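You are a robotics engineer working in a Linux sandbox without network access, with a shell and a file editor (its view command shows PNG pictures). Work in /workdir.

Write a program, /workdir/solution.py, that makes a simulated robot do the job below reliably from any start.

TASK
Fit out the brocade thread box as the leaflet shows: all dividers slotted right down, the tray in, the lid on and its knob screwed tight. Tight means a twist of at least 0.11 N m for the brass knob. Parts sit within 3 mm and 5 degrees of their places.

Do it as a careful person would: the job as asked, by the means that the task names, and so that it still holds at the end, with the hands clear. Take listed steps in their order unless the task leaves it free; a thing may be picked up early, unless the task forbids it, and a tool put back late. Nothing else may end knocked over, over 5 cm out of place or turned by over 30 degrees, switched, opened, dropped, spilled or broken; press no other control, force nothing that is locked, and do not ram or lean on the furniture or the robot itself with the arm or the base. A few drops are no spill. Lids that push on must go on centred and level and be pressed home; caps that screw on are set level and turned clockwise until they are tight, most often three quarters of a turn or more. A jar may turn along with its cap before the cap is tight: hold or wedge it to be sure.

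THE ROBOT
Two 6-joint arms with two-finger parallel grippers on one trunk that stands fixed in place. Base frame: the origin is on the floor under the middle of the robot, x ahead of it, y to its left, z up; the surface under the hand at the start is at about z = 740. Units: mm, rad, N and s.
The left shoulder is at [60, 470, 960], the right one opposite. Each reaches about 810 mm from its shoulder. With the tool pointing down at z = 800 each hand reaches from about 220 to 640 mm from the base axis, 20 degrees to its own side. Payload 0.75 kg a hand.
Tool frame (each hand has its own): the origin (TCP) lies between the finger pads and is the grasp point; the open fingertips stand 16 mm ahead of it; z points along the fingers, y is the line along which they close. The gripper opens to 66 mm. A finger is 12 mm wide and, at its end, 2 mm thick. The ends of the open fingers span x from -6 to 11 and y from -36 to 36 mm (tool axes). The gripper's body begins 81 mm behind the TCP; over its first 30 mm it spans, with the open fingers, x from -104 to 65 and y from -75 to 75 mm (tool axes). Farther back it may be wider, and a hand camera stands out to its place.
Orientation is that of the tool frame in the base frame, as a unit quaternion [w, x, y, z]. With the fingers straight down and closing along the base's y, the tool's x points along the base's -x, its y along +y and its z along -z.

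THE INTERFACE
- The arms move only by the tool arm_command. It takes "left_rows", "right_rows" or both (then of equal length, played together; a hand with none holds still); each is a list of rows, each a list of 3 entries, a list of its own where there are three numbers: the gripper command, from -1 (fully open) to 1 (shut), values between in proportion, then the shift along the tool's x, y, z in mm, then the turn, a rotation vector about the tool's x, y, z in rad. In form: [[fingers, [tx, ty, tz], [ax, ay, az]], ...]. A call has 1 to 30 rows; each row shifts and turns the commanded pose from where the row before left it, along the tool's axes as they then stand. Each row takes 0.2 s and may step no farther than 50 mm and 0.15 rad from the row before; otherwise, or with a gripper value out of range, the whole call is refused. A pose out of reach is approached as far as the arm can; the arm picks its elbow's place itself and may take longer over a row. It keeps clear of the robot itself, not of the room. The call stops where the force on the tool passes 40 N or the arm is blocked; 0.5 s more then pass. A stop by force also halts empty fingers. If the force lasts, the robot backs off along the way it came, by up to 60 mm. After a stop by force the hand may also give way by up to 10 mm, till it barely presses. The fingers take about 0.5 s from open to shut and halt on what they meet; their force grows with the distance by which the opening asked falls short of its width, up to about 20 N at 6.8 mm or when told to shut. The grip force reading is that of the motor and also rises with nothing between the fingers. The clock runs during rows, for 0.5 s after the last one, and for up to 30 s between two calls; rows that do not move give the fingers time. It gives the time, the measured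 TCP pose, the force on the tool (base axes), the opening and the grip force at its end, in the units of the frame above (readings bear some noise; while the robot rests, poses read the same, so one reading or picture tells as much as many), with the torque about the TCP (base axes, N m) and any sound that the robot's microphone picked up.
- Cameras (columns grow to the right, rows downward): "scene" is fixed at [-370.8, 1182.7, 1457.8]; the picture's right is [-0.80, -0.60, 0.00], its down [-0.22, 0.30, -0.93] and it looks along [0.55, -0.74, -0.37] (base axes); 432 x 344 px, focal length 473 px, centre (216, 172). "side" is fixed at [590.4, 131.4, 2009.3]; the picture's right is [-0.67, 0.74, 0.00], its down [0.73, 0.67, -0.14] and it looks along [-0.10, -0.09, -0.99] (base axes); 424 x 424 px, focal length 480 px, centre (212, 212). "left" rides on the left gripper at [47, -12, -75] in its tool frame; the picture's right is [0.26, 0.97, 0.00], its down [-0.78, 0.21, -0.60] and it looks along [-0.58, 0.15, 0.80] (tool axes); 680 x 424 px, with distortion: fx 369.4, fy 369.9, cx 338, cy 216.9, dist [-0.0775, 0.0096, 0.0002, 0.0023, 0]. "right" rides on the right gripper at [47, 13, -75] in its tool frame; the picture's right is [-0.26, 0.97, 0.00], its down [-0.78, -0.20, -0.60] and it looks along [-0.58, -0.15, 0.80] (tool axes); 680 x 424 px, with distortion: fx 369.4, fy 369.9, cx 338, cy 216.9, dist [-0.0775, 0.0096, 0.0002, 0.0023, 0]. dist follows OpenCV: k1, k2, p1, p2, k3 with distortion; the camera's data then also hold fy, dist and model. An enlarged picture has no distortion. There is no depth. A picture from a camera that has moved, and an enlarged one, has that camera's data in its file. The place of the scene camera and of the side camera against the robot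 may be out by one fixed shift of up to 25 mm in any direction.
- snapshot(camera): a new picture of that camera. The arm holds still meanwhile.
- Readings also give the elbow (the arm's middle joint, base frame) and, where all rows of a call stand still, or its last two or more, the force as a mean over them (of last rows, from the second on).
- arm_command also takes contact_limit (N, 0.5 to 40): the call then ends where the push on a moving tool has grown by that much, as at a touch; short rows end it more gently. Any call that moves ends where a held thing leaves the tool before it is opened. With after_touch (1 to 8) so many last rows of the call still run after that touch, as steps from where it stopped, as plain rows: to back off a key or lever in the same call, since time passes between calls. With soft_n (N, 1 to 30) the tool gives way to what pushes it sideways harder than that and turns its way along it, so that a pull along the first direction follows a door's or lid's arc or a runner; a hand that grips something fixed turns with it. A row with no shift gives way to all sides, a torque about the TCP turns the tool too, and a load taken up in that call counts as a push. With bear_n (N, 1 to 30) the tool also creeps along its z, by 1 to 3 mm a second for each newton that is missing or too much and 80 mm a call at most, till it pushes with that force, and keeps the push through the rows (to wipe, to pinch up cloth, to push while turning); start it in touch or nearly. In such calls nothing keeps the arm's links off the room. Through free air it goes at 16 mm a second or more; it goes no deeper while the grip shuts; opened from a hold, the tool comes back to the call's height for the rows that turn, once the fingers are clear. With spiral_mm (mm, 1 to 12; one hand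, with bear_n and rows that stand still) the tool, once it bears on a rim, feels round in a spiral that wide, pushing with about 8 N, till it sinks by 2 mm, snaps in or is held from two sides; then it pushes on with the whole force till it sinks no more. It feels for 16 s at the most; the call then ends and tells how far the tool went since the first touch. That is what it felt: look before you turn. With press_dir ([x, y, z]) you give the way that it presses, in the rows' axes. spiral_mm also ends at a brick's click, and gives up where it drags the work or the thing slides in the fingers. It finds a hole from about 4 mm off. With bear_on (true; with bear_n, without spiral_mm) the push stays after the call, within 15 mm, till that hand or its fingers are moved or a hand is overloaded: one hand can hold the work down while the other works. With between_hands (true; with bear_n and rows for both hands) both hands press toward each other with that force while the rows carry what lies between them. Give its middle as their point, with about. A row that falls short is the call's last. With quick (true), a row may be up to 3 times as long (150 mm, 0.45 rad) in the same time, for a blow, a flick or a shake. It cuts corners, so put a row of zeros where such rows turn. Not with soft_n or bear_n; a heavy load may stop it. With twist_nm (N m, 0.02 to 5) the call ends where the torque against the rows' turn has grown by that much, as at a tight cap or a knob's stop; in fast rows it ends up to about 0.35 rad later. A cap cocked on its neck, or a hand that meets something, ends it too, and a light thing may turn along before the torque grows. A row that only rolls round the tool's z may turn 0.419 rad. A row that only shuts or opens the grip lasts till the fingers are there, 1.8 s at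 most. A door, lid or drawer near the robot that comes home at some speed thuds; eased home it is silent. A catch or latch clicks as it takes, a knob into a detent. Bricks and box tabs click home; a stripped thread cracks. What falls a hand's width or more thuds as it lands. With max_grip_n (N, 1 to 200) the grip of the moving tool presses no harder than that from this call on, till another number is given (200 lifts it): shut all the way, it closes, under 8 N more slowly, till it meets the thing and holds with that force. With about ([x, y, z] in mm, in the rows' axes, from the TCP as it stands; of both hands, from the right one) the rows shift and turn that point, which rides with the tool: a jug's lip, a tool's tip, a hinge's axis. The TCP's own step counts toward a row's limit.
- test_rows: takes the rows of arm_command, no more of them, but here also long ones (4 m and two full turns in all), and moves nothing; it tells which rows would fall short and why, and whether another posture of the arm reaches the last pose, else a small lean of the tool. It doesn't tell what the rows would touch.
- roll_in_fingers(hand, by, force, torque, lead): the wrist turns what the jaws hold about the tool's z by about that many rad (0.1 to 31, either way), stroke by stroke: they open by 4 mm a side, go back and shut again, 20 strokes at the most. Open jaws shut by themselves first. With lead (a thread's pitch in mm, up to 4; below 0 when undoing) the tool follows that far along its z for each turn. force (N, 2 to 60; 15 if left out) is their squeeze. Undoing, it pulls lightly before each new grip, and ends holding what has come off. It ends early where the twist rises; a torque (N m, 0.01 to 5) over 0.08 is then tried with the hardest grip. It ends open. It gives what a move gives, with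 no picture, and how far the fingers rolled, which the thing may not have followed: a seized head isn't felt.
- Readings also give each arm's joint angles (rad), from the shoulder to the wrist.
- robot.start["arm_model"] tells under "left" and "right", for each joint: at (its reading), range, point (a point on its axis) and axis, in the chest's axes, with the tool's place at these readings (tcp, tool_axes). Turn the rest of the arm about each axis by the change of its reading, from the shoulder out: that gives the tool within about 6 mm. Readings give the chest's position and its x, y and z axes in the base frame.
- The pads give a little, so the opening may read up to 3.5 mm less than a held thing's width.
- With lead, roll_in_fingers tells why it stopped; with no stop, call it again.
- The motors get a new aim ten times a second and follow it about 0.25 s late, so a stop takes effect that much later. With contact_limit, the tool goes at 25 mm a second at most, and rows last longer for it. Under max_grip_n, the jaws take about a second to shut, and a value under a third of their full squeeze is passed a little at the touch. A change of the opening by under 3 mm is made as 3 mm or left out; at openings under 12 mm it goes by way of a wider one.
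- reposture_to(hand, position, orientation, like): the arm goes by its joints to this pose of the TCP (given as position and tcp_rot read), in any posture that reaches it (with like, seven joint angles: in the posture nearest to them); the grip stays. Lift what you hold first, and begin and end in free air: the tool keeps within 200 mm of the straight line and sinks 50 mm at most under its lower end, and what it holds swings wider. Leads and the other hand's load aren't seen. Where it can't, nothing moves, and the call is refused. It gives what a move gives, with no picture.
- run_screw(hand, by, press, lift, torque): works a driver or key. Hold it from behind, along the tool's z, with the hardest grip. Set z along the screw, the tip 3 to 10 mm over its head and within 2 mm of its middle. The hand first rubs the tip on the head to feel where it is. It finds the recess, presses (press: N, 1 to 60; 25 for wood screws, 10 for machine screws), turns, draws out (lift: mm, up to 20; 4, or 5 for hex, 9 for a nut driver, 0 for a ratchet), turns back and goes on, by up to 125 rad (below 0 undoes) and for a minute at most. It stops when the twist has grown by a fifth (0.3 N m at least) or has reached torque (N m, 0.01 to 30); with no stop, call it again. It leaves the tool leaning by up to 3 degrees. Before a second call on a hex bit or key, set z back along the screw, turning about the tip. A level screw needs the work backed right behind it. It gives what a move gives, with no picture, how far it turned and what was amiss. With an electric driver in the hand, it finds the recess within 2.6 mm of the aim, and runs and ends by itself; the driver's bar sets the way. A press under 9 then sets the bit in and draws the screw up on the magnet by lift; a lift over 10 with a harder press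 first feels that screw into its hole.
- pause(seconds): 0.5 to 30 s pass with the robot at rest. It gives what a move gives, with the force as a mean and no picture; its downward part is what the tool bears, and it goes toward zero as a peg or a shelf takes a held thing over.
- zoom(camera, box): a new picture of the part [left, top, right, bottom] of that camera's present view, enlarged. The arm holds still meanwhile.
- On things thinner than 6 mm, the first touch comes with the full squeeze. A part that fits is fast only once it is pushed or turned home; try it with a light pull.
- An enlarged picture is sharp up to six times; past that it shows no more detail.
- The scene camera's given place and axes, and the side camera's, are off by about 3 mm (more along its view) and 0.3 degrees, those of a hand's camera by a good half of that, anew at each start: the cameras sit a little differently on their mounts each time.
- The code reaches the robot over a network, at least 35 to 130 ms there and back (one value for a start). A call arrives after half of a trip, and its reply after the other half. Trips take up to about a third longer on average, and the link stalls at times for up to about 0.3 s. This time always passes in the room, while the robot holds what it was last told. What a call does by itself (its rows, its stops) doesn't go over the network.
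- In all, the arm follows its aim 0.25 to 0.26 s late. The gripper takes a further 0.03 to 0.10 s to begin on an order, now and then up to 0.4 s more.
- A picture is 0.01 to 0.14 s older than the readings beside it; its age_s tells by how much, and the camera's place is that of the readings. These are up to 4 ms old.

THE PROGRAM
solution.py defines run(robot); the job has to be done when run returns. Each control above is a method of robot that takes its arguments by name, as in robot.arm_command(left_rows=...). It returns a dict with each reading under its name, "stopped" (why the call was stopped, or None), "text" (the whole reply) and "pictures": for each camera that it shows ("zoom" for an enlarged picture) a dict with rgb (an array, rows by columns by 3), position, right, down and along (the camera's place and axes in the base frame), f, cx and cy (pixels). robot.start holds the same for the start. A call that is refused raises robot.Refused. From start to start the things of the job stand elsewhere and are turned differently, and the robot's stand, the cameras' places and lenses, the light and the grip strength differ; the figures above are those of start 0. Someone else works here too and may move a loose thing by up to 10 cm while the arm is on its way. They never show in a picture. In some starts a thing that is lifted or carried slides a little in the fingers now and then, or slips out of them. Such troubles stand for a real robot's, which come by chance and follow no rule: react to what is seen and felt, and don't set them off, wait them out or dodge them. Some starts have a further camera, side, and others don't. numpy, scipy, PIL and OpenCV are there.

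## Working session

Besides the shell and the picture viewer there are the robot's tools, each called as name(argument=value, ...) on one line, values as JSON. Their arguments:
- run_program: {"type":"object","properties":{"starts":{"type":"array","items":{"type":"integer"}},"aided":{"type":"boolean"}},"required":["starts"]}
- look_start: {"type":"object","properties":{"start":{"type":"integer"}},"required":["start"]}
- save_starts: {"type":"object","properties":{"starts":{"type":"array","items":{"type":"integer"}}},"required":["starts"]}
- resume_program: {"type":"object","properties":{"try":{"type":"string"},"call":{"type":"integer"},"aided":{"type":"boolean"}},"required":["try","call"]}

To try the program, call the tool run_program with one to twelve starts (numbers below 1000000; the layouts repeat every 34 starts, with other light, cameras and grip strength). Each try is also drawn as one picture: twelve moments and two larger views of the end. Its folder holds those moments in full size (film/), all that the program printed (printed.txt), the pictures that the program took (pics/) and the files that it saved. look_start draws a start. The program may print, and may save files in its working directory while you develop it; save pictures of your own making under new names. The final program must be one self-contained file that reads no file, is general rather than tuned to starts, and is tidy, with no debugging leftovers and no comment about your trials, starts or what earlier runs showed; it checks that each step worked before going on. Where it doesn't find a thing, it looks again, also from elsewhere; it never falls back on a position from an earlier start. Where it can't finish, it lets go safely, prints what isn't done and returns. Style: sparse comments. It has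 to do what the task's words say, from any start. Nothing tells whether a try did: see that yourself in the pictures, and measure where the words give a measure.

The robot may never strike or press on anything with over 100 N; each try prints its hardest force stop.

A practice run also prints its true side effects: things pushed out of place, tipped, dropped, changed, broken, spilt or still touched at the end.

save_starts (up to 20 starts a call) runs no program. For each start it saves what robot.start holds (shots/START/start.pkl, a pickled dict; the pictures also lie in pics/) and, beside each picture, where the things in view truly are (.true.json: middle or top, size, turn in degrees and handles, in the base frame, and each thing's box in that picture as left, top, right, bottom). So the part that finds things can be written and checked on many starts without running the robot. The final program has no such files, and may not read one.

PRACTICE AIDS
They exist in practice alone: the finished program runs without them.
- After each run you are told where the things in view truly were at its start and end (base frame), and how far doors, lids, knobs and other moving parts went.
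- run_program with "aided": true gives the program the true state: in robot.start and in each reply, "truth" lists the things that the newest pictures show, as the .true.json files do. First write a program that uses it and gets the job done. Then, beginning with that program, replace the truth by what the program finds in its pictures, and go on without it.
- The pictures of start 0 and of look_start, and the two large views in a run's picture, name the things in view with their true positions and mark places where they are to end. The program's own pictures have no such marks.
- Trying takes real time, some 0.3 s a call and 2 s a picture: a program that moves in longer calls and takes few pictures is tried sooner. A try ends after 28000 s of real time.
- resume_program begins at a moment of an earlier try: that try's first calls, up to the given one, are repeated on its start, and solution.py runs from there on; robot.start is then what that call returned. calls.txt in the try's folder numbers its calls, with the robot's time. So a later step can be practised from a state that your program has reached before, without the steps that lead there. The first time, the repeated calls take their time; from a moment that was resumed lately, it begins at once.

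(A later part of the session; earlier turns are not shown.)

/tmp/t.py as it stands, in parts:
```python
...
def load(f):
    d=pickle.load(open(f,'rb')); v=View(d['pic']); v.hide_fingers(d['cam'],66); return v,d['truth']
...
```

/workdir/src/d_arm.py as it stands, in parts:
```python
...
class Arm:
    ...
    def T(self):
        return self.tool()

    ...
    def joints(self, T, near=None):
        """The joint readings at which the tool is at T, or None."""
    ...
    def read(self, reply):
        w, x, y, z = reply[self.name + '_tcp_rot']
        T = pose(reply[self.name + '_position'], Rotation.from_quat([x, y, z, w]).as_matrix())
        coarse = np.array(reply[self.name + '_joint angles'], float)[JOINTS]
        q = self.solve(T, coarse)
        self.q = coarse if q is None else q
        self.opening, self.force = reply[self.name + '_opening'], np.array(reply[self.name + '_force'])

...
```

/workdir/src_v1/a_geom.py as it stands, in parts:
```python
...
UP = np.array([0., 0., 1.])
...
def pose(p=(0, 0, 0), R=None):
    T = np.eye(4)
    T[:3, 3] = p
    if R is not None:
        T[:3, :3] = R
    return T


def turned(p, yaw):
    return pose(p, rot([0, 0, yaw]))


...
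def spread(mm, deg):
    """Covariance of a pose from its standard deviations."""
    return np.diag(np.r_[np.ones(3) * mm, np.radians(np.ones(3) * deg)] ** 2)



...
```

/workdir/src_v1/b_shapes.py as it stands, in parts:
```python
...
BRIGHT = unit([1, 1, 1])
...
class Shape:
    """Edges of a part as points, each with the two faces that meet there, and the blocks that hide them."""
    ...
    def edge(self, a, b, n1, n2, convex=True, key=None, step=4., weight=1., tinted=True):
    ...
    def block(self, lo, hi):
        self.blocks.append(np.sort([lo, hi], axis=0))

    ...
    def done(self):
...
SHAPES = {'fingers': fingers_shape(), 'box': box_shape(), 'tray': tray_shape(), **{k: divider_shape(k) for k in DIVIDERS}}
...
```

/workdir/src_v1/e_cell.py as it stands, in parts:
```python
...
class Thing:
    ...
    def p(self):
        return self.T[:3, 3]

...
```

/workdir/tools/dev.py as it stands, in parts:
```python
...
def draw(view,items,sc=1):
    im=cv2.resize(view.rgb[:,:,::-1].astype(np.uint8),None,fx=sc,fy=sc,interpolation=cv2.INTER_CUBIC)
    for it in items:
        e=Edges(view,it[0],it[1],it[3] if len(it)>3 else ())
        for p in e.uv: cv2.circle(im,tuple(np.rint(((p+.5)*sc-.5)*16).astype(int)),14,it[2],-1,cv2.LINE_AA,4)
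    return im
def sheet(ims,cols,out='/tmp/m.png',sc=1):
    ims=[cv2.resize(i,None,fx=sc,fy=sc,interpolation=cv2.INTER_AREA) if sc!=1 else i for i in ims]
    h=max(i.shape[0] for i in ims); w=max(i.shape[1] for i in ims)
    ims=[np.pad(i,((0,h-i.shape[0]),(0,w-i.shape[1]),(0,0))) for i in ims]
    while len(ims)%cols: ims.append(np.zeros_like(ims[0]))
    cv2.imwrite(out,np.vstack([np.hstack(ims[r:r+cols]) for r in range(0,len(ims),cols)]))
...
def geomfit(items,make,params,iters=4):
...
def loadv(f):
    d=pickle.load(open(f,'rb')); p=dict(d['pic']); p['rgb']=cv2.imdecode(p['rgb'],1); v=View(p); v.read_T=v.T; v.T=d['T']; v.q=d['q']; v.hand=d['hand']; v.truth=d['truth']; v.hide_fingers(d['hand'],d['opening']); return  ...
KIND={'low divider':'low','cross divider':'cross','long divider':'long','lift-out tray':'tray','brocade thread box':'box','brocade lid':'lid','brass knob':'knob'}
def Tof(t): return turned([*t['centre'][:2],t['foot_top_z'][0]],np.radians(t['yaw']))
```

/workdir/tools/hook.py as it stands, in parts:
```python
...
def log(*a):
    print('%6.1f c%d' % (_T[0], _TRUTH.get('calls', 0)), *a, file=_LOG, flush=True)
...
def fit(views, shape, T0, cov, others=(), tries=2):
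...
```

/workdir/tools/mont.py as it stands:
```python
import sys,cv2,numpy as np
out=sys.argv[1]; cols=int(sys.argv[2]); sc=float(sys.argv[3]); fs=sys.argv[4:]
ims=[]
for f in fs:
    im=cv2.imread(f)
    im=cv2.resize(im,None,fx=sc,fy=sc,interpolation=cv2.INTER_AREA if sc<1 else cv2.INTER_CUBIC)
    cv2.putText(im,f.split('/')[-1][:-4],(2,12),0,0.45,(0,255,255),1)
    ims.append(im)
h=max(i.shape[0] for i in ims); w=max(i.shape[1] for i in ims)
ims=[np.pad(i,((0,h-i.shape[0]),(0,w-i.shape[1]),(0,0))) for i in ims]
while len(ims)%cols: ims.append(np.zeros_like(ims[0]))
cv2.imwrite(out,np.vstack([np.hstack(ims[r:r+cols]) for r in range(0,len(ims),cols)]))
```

```bash
cd /workdir && cat > tools/lg.sh <<'E'
#!/bin/sh
# usage: lg.sh run [pattern-start]
sed -n "/${2:-fit v022}/,\$p" /workdir/runs/$1/log.txt | grep -v ' hold \[' | sed 's/card in seat frame//; s/  */ /g; s/\[ /[/g' | cut -c1-170
E
chmod +x tools/lg.sh; tools/lg.sh 017_start28
```

```text
 122.2 c71 fit v022 box 0.89/286 [475.6 84.1 745.5] yaw -91.0 tilt 0.1 step [-0.1 0.6 -0. ] [0.1 -0. 0. ] true [475.0, 90.0] 746.0 -90.0 0
 126.5 c74 fit v023 long 0.73/158 [601.7 340.9 743.4] yaw -90.8 tilt 0.3 step [0.9 1.9 -2.1] [0.1 0.2 0.3] true [595.0, 350.0] 746.0 -90.0 0
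 140.4 c79 at grasp [-1.8 1. -2.2] [0. -0.1 0.1]
 141.4 c80 shut 1.9 [-2.5 0.7 -1.8] [0. -0.1 0.1] [1.8 -0.3 0.5]
 143.9 c81 lift 1.9 [-0.6 -1.5 1.8] [0.3 -0. 0.2] [2.5 -0.2 -0.7]
 154.3 c86 fit v024 box 0.86/188 [476. 83.8 745.5] yaw -91.2 tilt 0.0 step [0.3 0.4 0. ] [-0.1 -0. -0.1] true [476.0, 90.0] 746.0 -90.0 0
 154.3 c86 fit v024 long 0.84/122 [496.3 84. 836.8] yaw -76.9 tilt 0.4 step [-1.7 0.8 -0.3] [0.2 0. 0.1] true [496.0, 90.0] 837.0 -76.0 1
 154.3 c86 hover [-0.5 -1.2 87.3] [-0.1 -0.3 14.2] [0.5 -0.4 -0.4] 1.9
 157.1 c87 rim [-0. 0.9 79.9] [0.1 -0.1 13.8] [-0.8 0.1 -0.6] 1.9
 166.0 c90 entry [-0.1 0.1 47. ] [-0.1 0.1 13.9] [-3.3 0.9 -0.8] 1.9
 166.0 c91 fit v025 box 0.86/189 [475.9 83.6 745.7] yaw -91.2 tilt 0.1 step [0.2 -0. 0.2] [0. -0. -0.] true [476.0, 90.0] 746.0 -90.0 0
 166.0 c91 fit v025 long 0.84/100 [497.6 83.6 796.2] yaw -77.2 tilt 0.1 step [-0.1 0.1 -0.3] [-0. -0. 0.1] true [497.0, 90.0] 797.0 -76.0 0
 166.0 c91 entry seen [-0.4 0.2 46.6] [-0.2 0.1 14. ] [-3.3 0.9 -0.8] 1.9
 170.0 c92 square [1.1 1.1 46.7] [0.3 -0.1 -0.2] [3.8 -2.5 0.5] 1.9
 170.0 c93 fit v026 box 0.86/214 [475.8 82.4 745.4] yaw -91.5 tilt 0.1 step [1.2 -0.1 -0.2] [-0.1 0. -0.3] true [476.0, 89.0] 746.0 -90.0 0
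 170.0 c93 fit v026 long 0.82/81 [498.9 82.2 795.9] yaw -91.7 tilt 0.5 step [-0.1 0.4 -0.5] [-0.1 -0.4 -0.3] true [498.0, 88.0] 797.0 -91.0 0
 170.0 c93 square seen [-0.3 1.6 46.4] [0.2 -0.5 -0.2] [3.8 -2.5 0.5] 1.9
 173.0 c94 in [1.1 2.5 34.1] [0.3 -0.3 -0. ] [1.9 -0.9 0.9] 1.9
 173.0 c95 fit v027 box 0.87/191 [476.7 81.1 745.5] yaw -91.6 tilt 0.1 step [1.4 0.9 0.1] [-0. 0. -0.1] true [477.0, 87.0] 746.0 -91.0 0
 173.0 c95 fit v027 long 0.82/66 [500. 80.7 783.4] yaw -91.5 tilt 1.2 step [0.1 0.2 -0.1] [0.1 -0.8 0. ] true [499.0, 87.0] 783.0 -90.0 1
 173.0 c95 down seen [-0.2 1.7 33.9] [0.4 -1.1 0.2] [1.9 -0.9 0.9] 1.9
 178.5 c100 fit v028 box 0.86/281 [476.8 81. 745.6] yaw -91.6 tilt 0.1 step [0.1 0.1 0. ] [0.1 -0. 0. ] true [477.0, 87.0] 746.0 -91.0 0
 178.5 c100 fit v028 long 0.82/145 [499. 80. 749.4] yaw -91.5 tilt 0.3 step [0.4 0.7 -0.2] [0.2 0.1 0.1] true [498.0, 87.0] 750.0 -90.0 0
 178.5 c100 left [0.4 0.7 -0.2] [0.2 0.1 0.1] [0.9 -0.3 -2.5] 65.7
 183.3 c103 fit v029 long 0.75/160 [483.4 343.3 743.7] yaw -91.0 tilt 0.3 step [0.7 3.7 -1.8] [0.1 0.2 0.1] true [477.0, 350.0] 746.0 -90.0 0
 199.4 c109 at grasp [-0.4 1.8 0.1] [-0.2 -0.2 0.1]
 200.4 c110 shut 1.9 [-0.5 0.5 0.4] [-0.1 -0.3 0.1] [0.5 0.1 -0.2]
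 203.0 c111 lift 1.9 [-0. 0.5 0.2] [0.1 -0.2 0. ] [-0.2 -0.8 -0.5]
 213.3 c116 fit v030 box 0.92/217 [478.4 80.9 745.2] yaw -91.8 tilt 0.2 step [0.1 1.6 -0.4] [-0.1 -0.1 -0.2] true [478.0, 87.0] 746.0 -91.0 0
 213.3 c116 fit v030 long 0.74/101 [456.1 82.8 837. ] yaw -77.2 tilt 0.4 step [-1. 1.2 1.8] [-0.3 0.3 0.3] true [455.0, 88.0] 838.0 -76.0 0
 213.3 c116 hover [-1. -0.9 87.8] [-0.4 0.2 14.6] [-1.4 0.8 -1.1] 1.9
 216.4 c117 rim [1.1 1.3 81.3] [0.1 -0.2 14.2] [-0.4 0.8 0.3] 1.9
 225.5 c120 entry [0. -1.3 48.2] [0. 0.1 14.1] [-2. 0.6 -0.3] 1.9
 225.5 c121 fit v031 box 0.94/186 [478.4 80.9 745. ] yaw -91.8 tilt 0.2 step [-0. -0.1 -0.1] [0. -0. 0.] true [478.0, 87.0] 746.0 -91.0 0
 225.5 c121 fit v031 long 0.74/62 [455.7 81.6 797.1] yaw -77.8 tilt 0.1 step [0.1 0. -0.3] [0.1 0.2 -0.1] true [455.0, 86.0] 798.0 -77.0 0
 225.5 c121 entry seen [0.1 -1.2 48. ] [0.1 0.3 13.9] [-2. 0.6 -0.3] 1.9
 229.5 c122 square [1. 1. 46.2] [0.3 -0.1 -0.4] [3.3 -2. 0.4] 1.9
 229.5 c123 fit v032 box 0.96/191 [478.1 79.5 745. ] yaw -91.8 tilt 0.2 step [1.4 -0.2 -0. ] [0. -0. 0.] true [478.0, 86.0] 746.0 -91.0 0
 229.5 c123 fit v032 long 0.68/68 [458. 80.8 794.5] yaw -92.4 tilt 1.4 step [-0.1 0.1 -0.7] [0.1 -1.1 -0.3] true [457.0, 86.0] 796.0 -91.0 1
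 229.5 c123 square seen [-0.4 1.3 45.5] [0.4 -1.2 -0.7] [3.3 -2. 0.4] 1.9
 232.6 c124 in [0.1 3.2 35.6] [0.3 -0.4 0.3] [-5.8 4.7 4.9] 1.9
 236.6 c125 down [9.7 11.9 28. ] [2.5 -2.3 0.7] [-1. 1.4 19.3] 1.9
 236.6 c126 fit v033 box 0.97/169 [486.5 70.4 744.8] yaw -91.8 tilt 0.2 step [8.9 8.6 -0.2] [-0. 0. -0.] true [486.0, 77.0] 746.0 -91.0 0
 236.6 c126 fit v033 long 0.62/54 [469.2 71. 780.8] yaw -91.4 tilt 4.6 step [-0.6 1.1 3.8] [-1.2 -2. -0.2] true [466.0, 77.0] 783.0 -90.0 2
 236.6 c126 down seen [0.1 4.2 32. ] [1.3 -4.3 0.4] [-1. 1.4 19.3] 1.9
 242.3 c131 fit v034 box 0.47/164 [493.7 70.5 748.6] yaw -92.4 tilt 1.2 step [-0.3 7.2 3.8] [-0.8 -0.6 -0.6] true [471.0, 81.0] 746.0 -92.0 0
 242.3 c131 fit v034 long 0.56/101 [465.2 71.1 758.7] yaw -91.6 tilt 1.4 step [0. 0.2 9.9] [-1.4 -0. 0.3] true [451.0, 82.0] 783.0 -92.0 2
 242.3 c131 left [0. 0.2 9.9] [-1.4 -0. 0.3] [1. -0.3 -2.3] 65.4
 247.2 c134 fit v035 cross 0.74/152 [564.9 340.9 746.1] yaw -91.1 tilt 0.5 step [1.6 5.2 0.7] [0.4 0.3 -0.1] true [560.0, 349.0] 746.0 -90.0 0
 260.9 c139 at grasp [-1.1 1.9 -1. ] [-0.3 -0.1 -0. ]
 261.8 c140 shut 2.3 [-1.6 0.9 -1. ] [-0.1 -0.1 -0.1] [0.8 -0.1 -1. ]
 264.4 c141 lift 2.3 [0.2 -1.2 2.8] [0.6 0. 0.1] [-2.2 0.3 -1.8]
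 275.7 c146 fit v036 box 0.47/104 [492.8 69.3 749.2] yaw -92.4 tilt 1.7 step [0.9 6.4 4.4] [-1.1 -1. -0.5] true [471.0, 81.0] 746.0 -92.0 0
 275.7 c146 fit v036 cross 0.82/59 [485.4 24.6 831.5] yaw -18.3 tilt 0.8 step [-0.3 0.4 -1.8] [-0.2 0.5 0.5] true [486.0, 31.0] 832.0 -18.0 0
 275.7 c146 hover [0.3 1. 82.6] [0.2 0.8 -16.5] [-1.9 1.3 -0.8] 2.3
 278.5 c147 rim [0.9 -1. 81.9] [0. -0.1 -16.8] [0. 0.4 -1. ] 2.3
 287.5 c150 entry [-4.8 -2.1 42.6] [-0. 0.6 -16.8] [-2.5 1.8 5.3] 2.3
 287.5 c151 fit v037 box 0.65/76 [484.7 75. 745.5] yaw -94.2 tilt 0.1 step [-4.5 -1.9 0.7] [-0.1 0.1 -2.4] true [473.0, 82.0] 746.0 -93.0 0
 287.5 c151 fit v037 cross 0.00/0 [480.2 21.6 791.5] yaw -18.6 tilt 0.7 step [0. 0. 0.] [0. 0. 0.] true [476.0, 29.0] 771.0 -17.0 26
 287.5 c151 entry seen [-4.8 -2.1 42.6] [-0. 0.6 -16.8] [-2.5 1.8 5.3] 2.3
 291.7 c152 square [-0.4 4.2 38.4] [1.1 0.5 -0.7] [-4.9 5.2 3.8] 1.9
 291.7 c153 fit v038 box 0.52/88 [484.4 74.6 745.5] yaw -93.6 tilt 0.6 step [-4.1 -2.2 0.7] [-0.5 0.1 -1.8] true [474.0, 82.0] 746.0 -93.0 0
 291.7 c153 fit v038 cross 0.00/0 [484.8 27.8 787.3] yaw -2.5 tilt 1.1 step [0. 0. 0.] [0. 0. 0.] true [479.0, 33.0] 761.0 -3.0 32
 291.7 c153 square seen [-0.4 4.2 38.4] [1.1 0.5 -0.7] [-4.9 5.2 3.8] 1.9
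 296.1 c154 in [7.2 -2.3 28.3] [-0.4 -1.4 -0.7] [-7.5 8.1 21.2] 1.9
 296.1 c155 fit v039 box 0.95/134 [479.8 68.8 744.7] yaw -92.8 tilt 0.0 step [1.8 -6.6 -0.1] [0. 0.2 -1. ] true [479.0, 75.0] 746.0 -92.0 0
 296.1 c155 fit v039 cross 0.57/11 [492.4 19.6 773.4] yaw -1.7 tilt 8.5 step [0.2 -1.3 -3.8] [0.6 -7.2 0.7] true [484.0, 27.0] 760.0 -2.0 32
 296.1 c155 down seen [14.7 -0.2 28.6] [-0.6 -1.4 0.4] [-7.5 8.1 21.2] 1.9
 301.8 c160 fit v040 box 0.95/213 [478.1 72.1 745.4] yaw -93.3 tilt 0.1 step [-3.2 -1.8 0.7] [-0. -0.1 -0.5] true [478.0, 78.0] 746.0 -92.0 0
 301.8 c160 fit v040 cross 0.17/25 [476. 25.6 769.1] yaw -1.0 tilt 1.1 step [0.5 0.4 19.6] [-0.5 -1. 2.3] true [476.0, 33.0] 757.0 -1.0 24
 301.8 c160 left [0. 0. 0.] [0. 0. 0.] [3.6 -3.7 -1.5] 65.4
 306.9 c163 fit v041 cross 0.72/150 [446.2 344.1 746. ] yaw -91.3 tilt 0.4 step [0.6 6.4 0.6] [0.4 0.1 -0.3] true [441.0, 350.0] 746.0 -90.0 0
 323.2 c169 at grasp [0.7 -0.8 1. ] [0.2 0.1 -0.2]
 324.2 c170 shut 1.9 [0.6 -0.7 1. ] [0.2 0.1 -0.2] [-0.2 0.1 -0.8]
 326.8 c171 lift 1.9 [0.1 -1.1 1.4] [0.3 -0. 0. ] [-0.8 0.2 -1.1]
 338.0 c176 fit v042 box 0.97/188 [478.1 72.1 745.4] yaw -93.3 tilt 0.1 step [0. -0. -0.] [-0. -0. -0.] true [478.0, 78.0] 746.0 -92.0 0
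 338.0 c176 fit v042 cross 0.82/90 [479.3 73.4 835. ] yaw -20.2 tilt 0.5 step [0.9 0.3 0.9] [0.1 0.1 0.2] true [479.0, 79.0] 836.0 -19.0 0
 338.0 c176 hover [1. 1.2 85.6] [0.5 0.3 -16.9] [0.3 0. -1.2] 1.9
 340.8 c177 rim [0.2 0.8 78.4] [-0. 0.1 -16.9] [-1.1 1.3 -0.5] 1.9
 344.7 c178 entry [0.2 -0.2 45.1] [0.3 0. -17.1] [2.9 -3.3 -1.1] 1.9
 344.7 c179 fit v043 box 0.97/169 [478.1 72. 745.3] yaw -93.3 tilt 0.1 step [0.1 -0. -0.1] [-0. -0. -0.] true [478.0, 78.0] 746.0 -92.0 0
 344.7 c179 fit v043 cross 0.74/59 [478.1 71.7 794.3] yaw -20.4 tilt 0.4 step [-0.2 -0.3 -0.2] [0.3 -0.1 -0. ] true [478.0, 78.0] 795.0 -20.0 0
 344.7 c179 entry seen [-0.1 -0.4 45. ] [0.5 -0.2 -17.1] [2.9 -3.3 -1.1] 1.9
 348.9 c180 square [0.9 -0.1 45.1] [-0.1 -0.1 -0. ] [1.7 -1.6 -0.8] 1.9
 348.9 c181 fit v044 box 0.97/187 [478.9 72.1 745.3] yaw -93.2 tilt 0.2 step [-0.1 0.8 0. ] [0. -0. 0.1] true [479.0, 79.0] 746.0 -92.0 0
 348.9 c181 fit v044 cross 0.52/20 [479.2 71.7 794.3] yaw -3.7 tilt 0.2 step [0.2 -0.2 -0.1] [-0. 0. -0.3] true [479.0, 78.0] 795.0 -3.0 1
 348.9 c181 square seen [0.1 -0.3 45.1] [-0. -0.1 -0.2] [1.7 -1.6 -0.8] 1.9
 353.3 c182 in [1.7 -0.7 10.4] [-0.2 -0.4 0. ] [2.8 -2.9 -0.3] 1.9
 356.3 c183 down [2.1 -0.7 3.5] [-0.1 -0.2 -0.2] [-1.3 0.5 -0.9] 1.9
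 356.3 c184 fit v045 box 0.98/131 [480.4 71.1 745.2] yaw -93.4 tilt 0.2 step [0.9 1.6 -0.1] [-0. -0. -0.2] true [480.0, 78.0] 746.0 -92.0 0
 356.3 c184 fit v045 cross 0.00/0 [481. 71.3 752.8] yaw -3.4 tilt 0.4 step [0. 0. 0.] [0. 0. 0.] true [481.0, 77.0] 753.0 -2.0 1
 356.3 c184 down seen [0.6 0.2 3.7] [-0.1 -0.3 -0. ] [-1.3 0.5 -0.9] 1.9
 361.8 c189 fit v046 box 0.91/258 [480.2 71.2 745.5] yaw -93.4 tilt 0.1 step [-0.1 -0.2 0.4] [-0. 0.1 0. ] true [480.0, 78.0] 746.0 -92.0 0
 361.8 c189 fit v046 cross 0.69/62 [480.3 71.2 748.8] yaw -3.4 tilt 0.2 step [0.1 -0.1 -0.7] [0.1 0.1 -0. ] true [480.0, 77.0] 750.0 -2.0 0
 361.8 c189 left [0.1 -0.1 -0.7] [0.1 0.1 -0. ] [0.6 -1.2 -1.2] 65.7
 367.0 c192 fit v047 cross 0.71/149 [366.7 346.1 746.1] yaw -91.5 tilt 1.6 step [0.1 6.9 0.7] [-1.6 0.1 -0.4] true [362.0, 351.0] 746.0 -90.0 3
 383.0 c198 at grasp [1.5 0.7 -0.1] [-0.1 0.1 -0.4]
 384.0 c199 shut 1.9 [0.6 -0.4 0.3] [0.1 0.1 -0.2] [0.5 -0.1 0. ]
 386.9 c200 lift 1.9 [-0.7 -0.1 -0.4] [-0.2 -0.2 -0.2] [-0.4 0.6 0.3]
 397.9 c205 fit v048 box 0.94/228 [481.8 70.7 745.5] yaw -93.5 tilt 0.1 step [0.4 1.6 -0.1] [-0. -0. -0.2] true [482.0, 77.0] 746.0 -92.0 0
 397.9 c205 fit v048 cross 0.79/79 [484.7 117.6 836.2] yaw -20.1 tilt 0.5 step [1.2 0.1 0.2] [0.4 0.1 0.1] true [484.0, 124.0] 837.0 -19.0 0
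 397.9 c205 hover [-0.1 -0.1 86.8] [0.6 0.1 -16.5] [0.8 -0.4 -1. ] 1.9
 400.7 c206 rim [0.4 0.1 78.6] [0.1 0.2 -16.9] [-1.3 0.5 -2.4] 1.9
 404.5 c207 entry [0.4 1. 48.1] [0.2 0. -16.9] [-0.9 0.2 -0.7] 1.9
 404.5 c208 fit v049 box 0.96/218 [481.8 70.7 745.4] yaw -93.6 tilt 0.1 step [0. 0.1 -0.1] [0. -0. -0.] true [482.0, 77.0] 746.0 -92.0 0
 404.5 c208 fit v049 cross 0.83/80 [485.3 118.6 797.6] yaw -20.5 tilt 0.1 step [0.1 -0. 0.1] [-0.2 -0.1 -0.1] true [484.0, 125.0] 798.0 -19.0 1
 404.5 c208 entry seen [0.4 0.9 48.2] [-0. -0.1 -16.9] [-0.9 0.2 -0.7] 1.9
 408.7 c209 square [1.7 0.3 45.1] [-0. -0.2 0.2] [1.7 -1.5 0.4] 1.9
 408.7 c210 fit v050 box 0.97/212 [482.9 71. 745.2] yaw -93.8 tilt 0.2 step [-0.4 1.1 -0.2] [-0. -0.1 -0.2] true [483.0, 78.0] 746.0 -93.0 0
 408.7 c210 fit v050 cross 0.79/62 [486.7 117.8 794.1] yaw -3.4 tilt 0.1 step [0.1 -0. -0.3] [0. 0.1 -0.1] true [486.0, 124.0] 795.0 -2.0 0
 408.7 c210 square seen [0.6 -0.2 45. ] [0.1 -0.1 0.3] [1.7 -1.5 0.4] 1.9
 413.2 c211 in [4.1 -3.8 19.4] [-0.6 -0.9 -0. ] [-2.3 2. 5.8] 1.9
 413.2 c212 fit v051 box 0.97/184 [485.4 70.1 745.1] yaw -94.4 tilt 0.2 step [0.8 2.6 -0.1] [-0. -0. -0.6] true [485.0, 77.0] 746.0 -93.0 0
 413.2 c212 fit v051 cross 0.60/19 [490. 113.9 768.3] yaw -3.8 tilt 0.7 step [0.2 -0. -0.2] [0. 0.9 -0. ] true [488.0, 120.0] 769.0 -3.0 1
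 413.2 c212 down seen [1. -3. 19.6] [-0.5 -0.9 0.6] [-2.3 2. 5.8] 1.9
 419.8 c217 fit v052 box 0.92/309 [485.2 70.2 745.4] yaw -94.3 tilt 0.1 step [-0.1 -0.2 0.3] [-0. 0.1 0. ] true [485.0, 77.0] 746.0 -93.0 0
 419.8 c217 fit v052 cross 0.85/79 [489. 117. 748.7] yaw -4.0 tilt 0.4 step [0.3 -0. -0.7] [0.3 0.2 0.3] true [488.0, 123.0] 750.0 -3.0 2
 419.8 c217 left [0.3 -0. -0.7] [0.3 0.2 0.3] [0.9 0.2 -3. ] 65.7
```

```bash
cd /workdir && cat > /tmp/k.py <<'E'
import pickle,numpy as np
np.set_printoptions(precision=2,suppress=True,linewidth=200)
J=pickle.load(open('/workdir/runs/017_start28/joints.pkl','rb'))
D=[];Tq=[]
for n,qc,q,Jac,F,M,st,nr in J:
    if n!='left' or qc is None or st: continue
    tau=Jac[:3].T@np.array(F)/1000+Jac[3:].T@np.array(M)
    D.append((qc-q)*1e3);Tq.append(tau)
D=np.array(D);Tq=np.array(Tq)
for j in range(6):
    A=np.c_[D[:,j],np.ones(len(D))]; c=np.linalg.lstsq(A,Tq[:,j],rcond=None)[0]; print(j,'K',(c[0]*1e3).round(1),'off',c[1].round(2),'res',(A@c-Tq[:,j]).std().round(3),'dq mean/sd/max',D[:,j].mean().round(1),D[:,j].std().round(1),np.abs(D[:,j]).max().round(1))
for d,t in list(zip(D,Tq))[14:70]: print(d.round(1),t)
E
python3 /tmp/k.py
```

```text
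0 K -2.0 off -0.0 res 0.256 dq mean/sd/max -1.6 2.5 13.3
1 K -85.9 off -1.18 res 1.7 dq mean/sd/max -12.0 13.3 52.1
2 K -63.0 off 0.36 res 0.972 dq mean/sd/max 6.9 11.3 51.7
3 K -2.7 off -0.03 res 0.149 dq mean/sd/max 1.9 5.7 13.6
4 K -8.7 off -0.05 res 0.517 dq mean/sd/max -4.6 6.9 29.0
5 K -2.2 off -0.01 res 0.028 dq mean/sd/max -2.9 4.9 16.0
[ 2.  -3.7  8.7 -1.5 -9.  -8.7] [-0.02  0.46  1.33 -0.2   0.95 -0.03]
[ 1.7 -1.5  5.  -1.4 -5.  -5.4] [ 0.3   0.41  1.19 -0.02  0.84  0.03]
[  0.5 -13.9   3.3  -0.4  -0.3  -1.6] [-0.18  0.98  0.7  -0.14  0.13  0.01]
[  0.2 -17.4   9.7  -3.8  -4.9  -4.6] [-0.07  0.47  0.54 -0.07  0.2   0.02]
[ -0.9 -13.6  14.3  -2.8 -10.5  -2.9] [-0.41 -0.32 -1.21 -0.01 -0.88 -0.  ]
[ -2.2 -13.4  12.7  -3.   -8.9  -3.8] [-0.04 -0.49 -0.59  0.03 -0.24  0.01]
[ -1.3 -14.3   0.5  -2.6  -0.7   1. ] [-0.19  0.07 -0.47  0.03 -0.39  0.02]
[ -0.8 -24.4 -14.6  -3.8   6.3  -0.6] [ 0.43  1.16  0.3   0.09 -0.4  -0.02]
[ -2.5  -2.3   3.3   2.7 -10.6   1.4] [-0.18  0.64  1.48 -0.1   1.19  0.01]
[ -2.2 -19.6   8.3  13.4  -5.6  -7.7] [-0.18  0.8   0.81 -0.09  0.36  0.01]
[ -1.9 -18.5  12.4   2.1 -10.3  -5.4] [-0.    0.23  0.02 -0.01 -0.05  0.  ]
[ -0.6 -18.4  16.4   5.4 -13.2  -1.1] [ 0.29  0.44  0.39  0.07  0.18 -0.02]
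[ -0.4 -19.2  11.7   9.   -6.7  -8.5] [-0.09 -0.21 -1.24  0.09 -0.98  0.03]
[  0.9 -16.8   1.7   4.7  -2.9  -3.7] [-0.45 -0.16 -1.13 -0.01 -0.91  0.03]
[  1.  -20.5  11.6   5.5 -10.5  -3.7] [ 0.85  0.8   1.06  0.09  0.57 -0.03]
[ -0.6 -19.4  15.2   8.5  -8.9  -3.2] [-0.34 -0.8  -1.29  0.04 -0.8   0.02]
[  2.1 -13.8  18.8   5.5 -14.2  -4.2] [-0.29 -0.77 -0.8  -0.02 -0.37 -0.03]
[  1.4 -13.3  17.1   7.1 -10.5  -4.9] [-0.22  0.11 -0.49 -0.03 -0.49  0.02]
[  0.8 -37.1   7.1   8.6  -6.5  -4. ] [-0.35  1.24  0.51 -0.16 -0.18 -0.02]
[  0.8 -31.   15.4   7.5 -13.   -4.4] [ 0.76  1.44  1.    0.12  0.2  -0.02]
[  0.6 -43.3  26.7   4.8 -18.   -7.4] [-0.25  1.29  0.49 -0.13 -0.26  0.02]
[ -2.8 -17.    2.8  -5.5  -0.2   6.4] [ 0.2   0.42 -0.81  0.11 -0.57 -0.03]
[-3.   5.5 -9.8  0.5  6.5 -9.1] [ 0.24 -0.03  0.91  0.01  0.6   0.02]
[-3.7  1.9 -2.8  2.7 -2.1 -2.6] [ 0.23  0.33  1.02 -0.11  0.49 -0.02]
[-1.7 -7.1  1.8 -1.8 -0.4  1.8] [-0.08  0.12 -0.05 -0.02 -0.13  0.02]
[-2.6 -5.6  2.   0.1 -6.9 -6.6] [-0.04  0.01  0.2  -0.05  0.12 -0.01]
[-3.  -8.3  1.   1.1 -4.  -6.5] [-0.19  0.05  0.29 -0.05  0.19  0.03]
[ -1.  -10.    6.8  -5.1  -3.4   1.6] [ 0.1   0.16 -0.17 -0.   -0.23 -0.03]
[-1.  -8.6  2.2 -8.2 -2.1  5.8] [-0.09 -0.03 -0.18 -0.04 -0.13 -0.02]
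[-0.6 -9.9  5.5 -4.1 -7.5  0.8] [0.36 0.3  0.21 0.14 0.12 0.02]
[  0.5 -21.3  -6.2  -5.5   4.   -0.9] [-0.11  0.74  0.02 -0.04 -0.42 -0.01]
[ -1.3   6.5 -16.1   4.2  12.5   3.5] [ 0.02  0.3   1.29 -0.07  0.89  0.  ]
[ -1.6 -19.    9.    9.1  -6.9  -3.9] [-0.07  0.83  0.49 -0.12  0.01 -0.03]
[ -0.5 -17.2   6.2   3.3  -4.1  -3.8] [0.17 0.69 0.73 0.03 0.26 0.03]
[ -0.7 -16.   16.4   5.3 -12.3  -6.5] [-0.17 -0.07  0.16 -0.03  0.16  0.01]
[  1.1 -15.4  12.6   3.2  -4.9   0.6] [-0.03  0.18 -0.29 -0.05 -0.28 -0.02]
[  0.5 -21.4  11.4   7.6  -6.6  -6.1] [ 0.23  0.06 -0.2   0.03 -0.23 -0.05]
[ -1.5 -13.9   7.6   7.8  -6.6  -7.8] [0.49 0.3  0.57 0.11 0.27 0.01]
[ -1.4 -16.7  15.    8.7  -7.8  -1.1] [-0.43 -0.59 -1.15 -0.03 -0.6   0.01]
[  3.7  -5.9  16.8   6.  -15.2  -7.7] [ 0.26 -1.72  0.78  0.16  1.25  0.05]
[  0.5  21.9  31.5   5.5  -6.  -16. ] [ -0.22 -10.61  -5.32   0.6   -0.2    0.04]
[  1.   -8.7  24.9   8.2  -9.2 -13.7] [-0.27 -0.29 -0.08 -0.02 -0.03  0.01]
[ -0.2 -35.5   6.2   6.6  -0.7  -4.2] [ 0.49  1.37  0.57  0.11 -0.15  0.  ]
[  0.8 -37.   17.4   5.7 -13.   -2.2] [-0.38  0.73  0.07 -0.17 -0.3  -0.  ]
[  0.6 -33.3  -0.4   3.8   3.7  -2.8] [-0.26  1.1   0.37 -0.16 -0.26 -0.02]
[ -4.7 -22.2   9.7  -4.2  -2.7  -1.3] [-0.31  0.16 -1.12  0.01 -0.74  0.02]
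[ 1.6 -1.1 -5.9 -2.8  9.5 -2.2] [ 0.45 -0.22  1.07 -0.08  0.88 -0.02]
[ 1.2 -2.9 -2.9 -3.9  6.5  0. ] [ 0.21  0.8   1.18 -0.15  0.54  0.01]
[ -2.8 -11.1  -1.7  -5.9   1.9  -0.4] [-0.05  1.21  0.98 -0.19  0.21  0.02]
[ -1.5 -12.9   2.7  -6.3  -2.3  -4. ] [-0.28 -0.06 -0.71  0.02 -0.47  0.01]
[ -2.7 -12.8   6.8  -6.   -0.3  -4.1] [-0.2  -0.21 -0.37  0.   -0.24  0.02]
[ -3.8 -11.4   4.5  -5.9  -1.7  -5.3] [-0.03  0.44  0.04 -0.03 -0.1   0.01]
[ -3.4 -20.2   6.1  -3.7  -7.9  -1.5] [ 0.07  1.21  1.14 -0.14  0.32  0.02]
[ -2.6 -22.8 -11.5  -2.2   5.    3. ] [ 0.16  0.91  0.37 -0.02 -0.19  0.01]
[ -4.3 -10.3  17.4   3.6 -20.2  -2.2] [-0.35  0.57  1.51 -0.02  1.35 -0.  ]
[  0.8 -22.7   2.9   2.8  -1.1   1. ] [-0.37  0.8   0.8  -0.11  0.37 -0.03]
```

```bash
cd /workdir && ls runs/006_start28 runs/006_start28/pics | head -70; rm -f /tmp/m.png; python3 tools/mont.py /tmp/m.png 5 0.4 runs/006_start28/pics/*.png
```

```text
runs/006_start28:
calls.txt
cross.pkl
cross.png
crossz.pkl
crossz.png
film
film.png
groove.pkl
groove.png
groove2.pkl
groove2.png
groove2z.pkl
groove2z.png
groovefull.pkl
groovefull.png
groovez.pkl
groovez.png
knob.pkl
knob.png
knobz.pkl
knobz.png
lid.pkl
lid.png
lidz.pkl
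lidz.png
long.pkl
long.png
long2.pkl
long2.png
long2z.pkl
long2z.png
longz.pkl
longz.png
longzz.pkl
longzz.png
low.pkl
low.png
lowz.pkl
lowz.png
pics
printed.txt
sknob.pkl
sknob.png
slid.pkl
slid.png
solution.py
sstud.pkl
sstud.png
stud.pkl
stud.png
studz.pkl
studz.png
tray.pkl
tray.png
trayz.pkl
trayz.png

runs/006_start28/pics:
000_left.json
000_left.png
000_right.json
000_right.png
000_scene.json
000_scene.png
000_side.json
000_side.png
004_left.json
004_left.png
006_zoom.json
```

View /tmp/m.png

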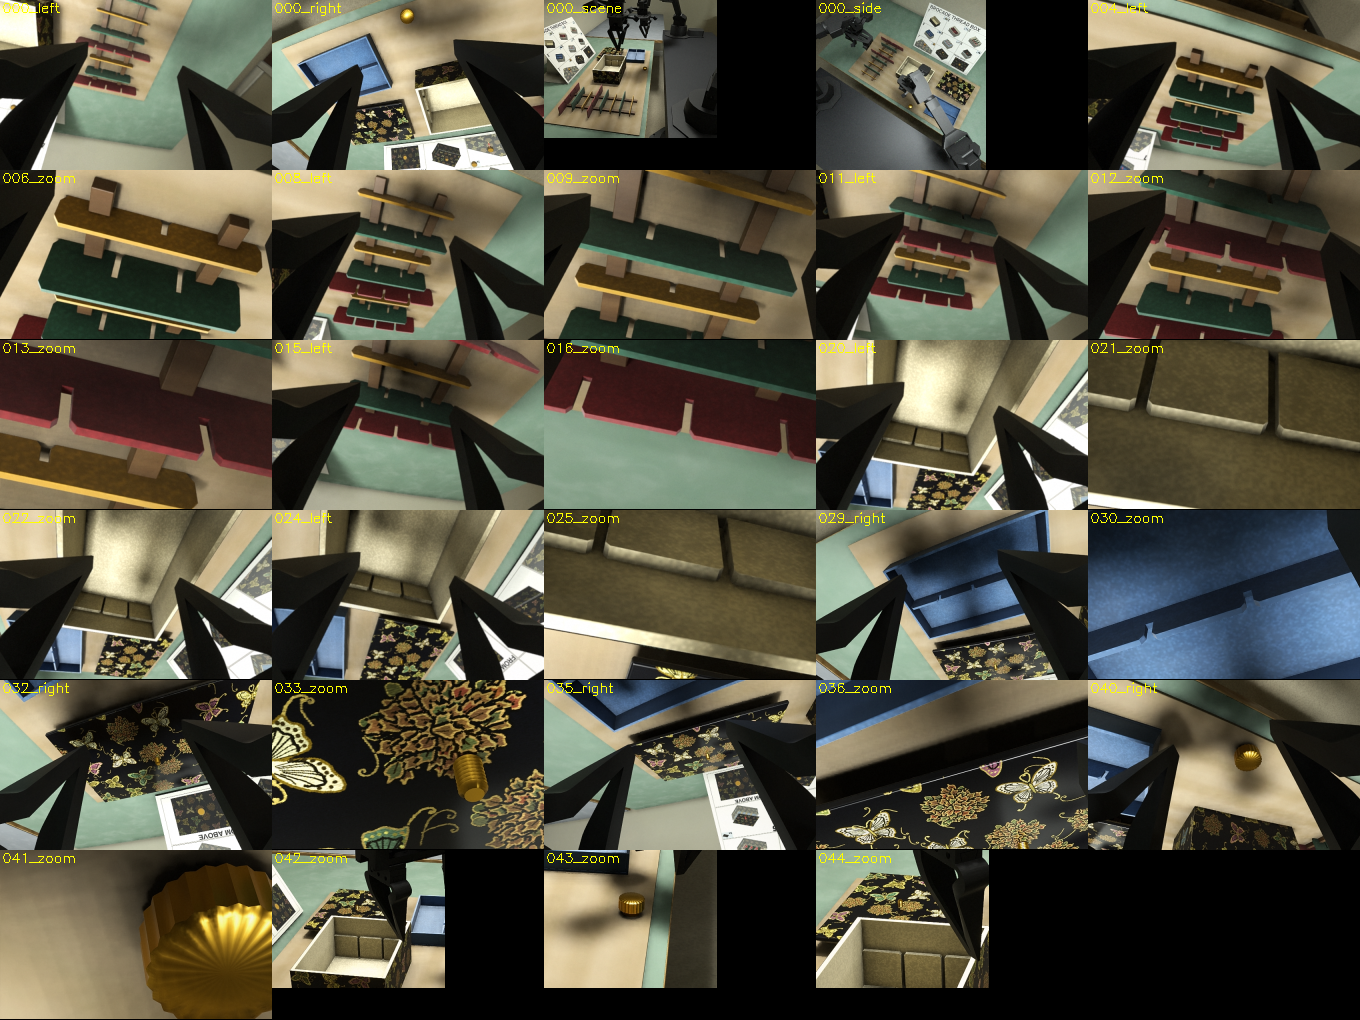

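```bash
cd /workdir && rm -f /tmp/m.png; r=runs/006_start28; python3 tools/mont.py /tmp/m.png 2 1 $r/knob.png $r/sknob.png $r/stud.png $r/studz.png runs/012_start29/v023.jpg runs/012_start29/v024.jpg
```

```text
(no output)
```

View /tmp/m.png

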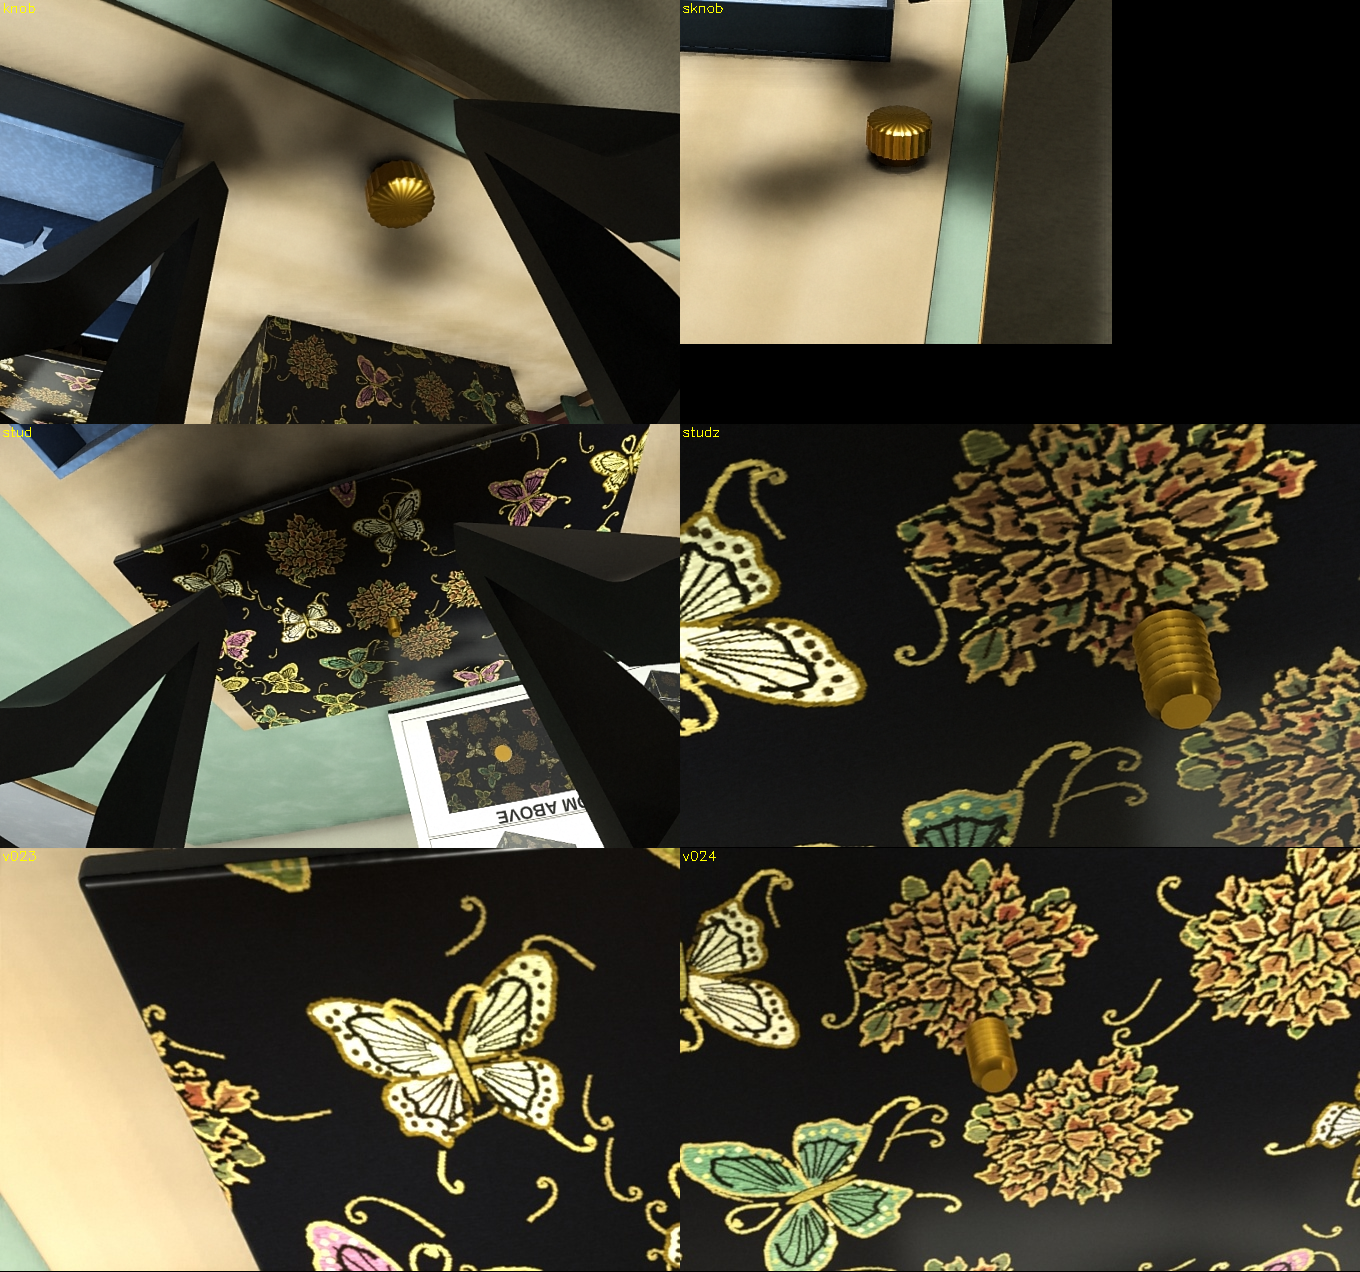

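```bash
cd /workdir && cat > /tmp/r.py <<'E'
exec(open('/workdir/tools/dev.py').read())
def rack(p):
    s=Shape(-BRIGHT)
    h,w=p['h'],p['w']/2
    ys=np.arange(8)*40.-140
    cuts=[p['y0']]+[y+d*p['slot']/2 for y in ys for d in (-1,1)]+[p['y1']]
    for x in (-p['at'],p['at']):
        for a,b in zip(cuts[::2],cuts[1::2]):
            for e in (-1,1):
                s.edge((x+e*w,a,h),(x+e*w,b,h),UP,(e,0,0),key=BRIGHT,step=6.1)
                s.edge((x+e*w,a,0),(x+e*w,b,0),-UP,(e,0,0),step=12.2,weight=.4)
                y=b if e>0 else a
                s.edge((x-w,y,h),(x+w,y,h),UP,(0,e,0),key=BRIGHT,step=4.1)
            s.block((x-w,a,0),(x+w,b,h))
    return s.done()
P=dict(h=12.,w=12.,at=37.5,slot=4.,y0=-160.,y1=160.)
items=[];ims=[]
for n in (23,29,35,41,47):
    v=loadv('/workdir/runs/017_start28/v%03d.pkl'%n)
    cards=[(KIND[t['name']],Tof(t)) for t in v.truth if 'divider' in t['name'] and t['centre'][1]>300]
    lows=[T for k,T in cards if k=='low']
    b=[t for t in v.truth if 'board' in t['name']][0]
    T0=turned((b['centre'][0]+5,343,746),np.radians(-91))
    D=pose((5,-7,0))
    others=[]
    for k,T in cards:
        f=fit([v],SHAPES[k],D@T,spread([4,4,1],[1,1,1])); others.append((SHAPES[k].blocks,f.T if f.score>.4 else D@T))
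    f=fit([v],rack(P),T0,spread([5,5,1],[.5,.5,1]),others); print(n,f.score,f.count,f.T[:3,3])
    items.append([v,f.T,others])
geomfit(items,rack,P)
sheet([draw(v,[(rack(P),T,(0,255,255),o)]) for v,T,o in items[:4]],2)
E
rm -f /tmp/m.png; python3 /tmp/r.py
```

```text
23 0.5330630602917203 46 [458.43 343.98 745.86]
29 0.53230523316287 94 [462.63 344.56 745.56]
35 0.600646151825994 91 [464.03 343.73 745.49]
41 0.6442087828086237 184 [466.99 344.42 745.48]
47 0.6312223156974217 218 [464.78 344.38 745.37]
{'h': 13.23, 'w': 11.8, 'at': 37.85, 'slot': 1.05, 'y0': -161.32, 'y1': 157.99} rms 0.87
{'h': 13.51, 'w': 11.82, 'at': 38.09, 'slot': 0.28, 'y0': -161.85, 'y1': 157.76} rms 0.56
{'h': 13.43, 'w': 11.77, 'at': 38.05, 'slot': 0.03, 'y0': -162.01, 'y1': 157.83} rms 0.35
{'h': 13.39, 'w': 11.76, 'at': 38.03, 'slot': -0.01, 'y0': -162.03, 'y1': 157.85} rms 0.31
sd [0.4  0.1  0.12 0.21 0.65 0.39]
```

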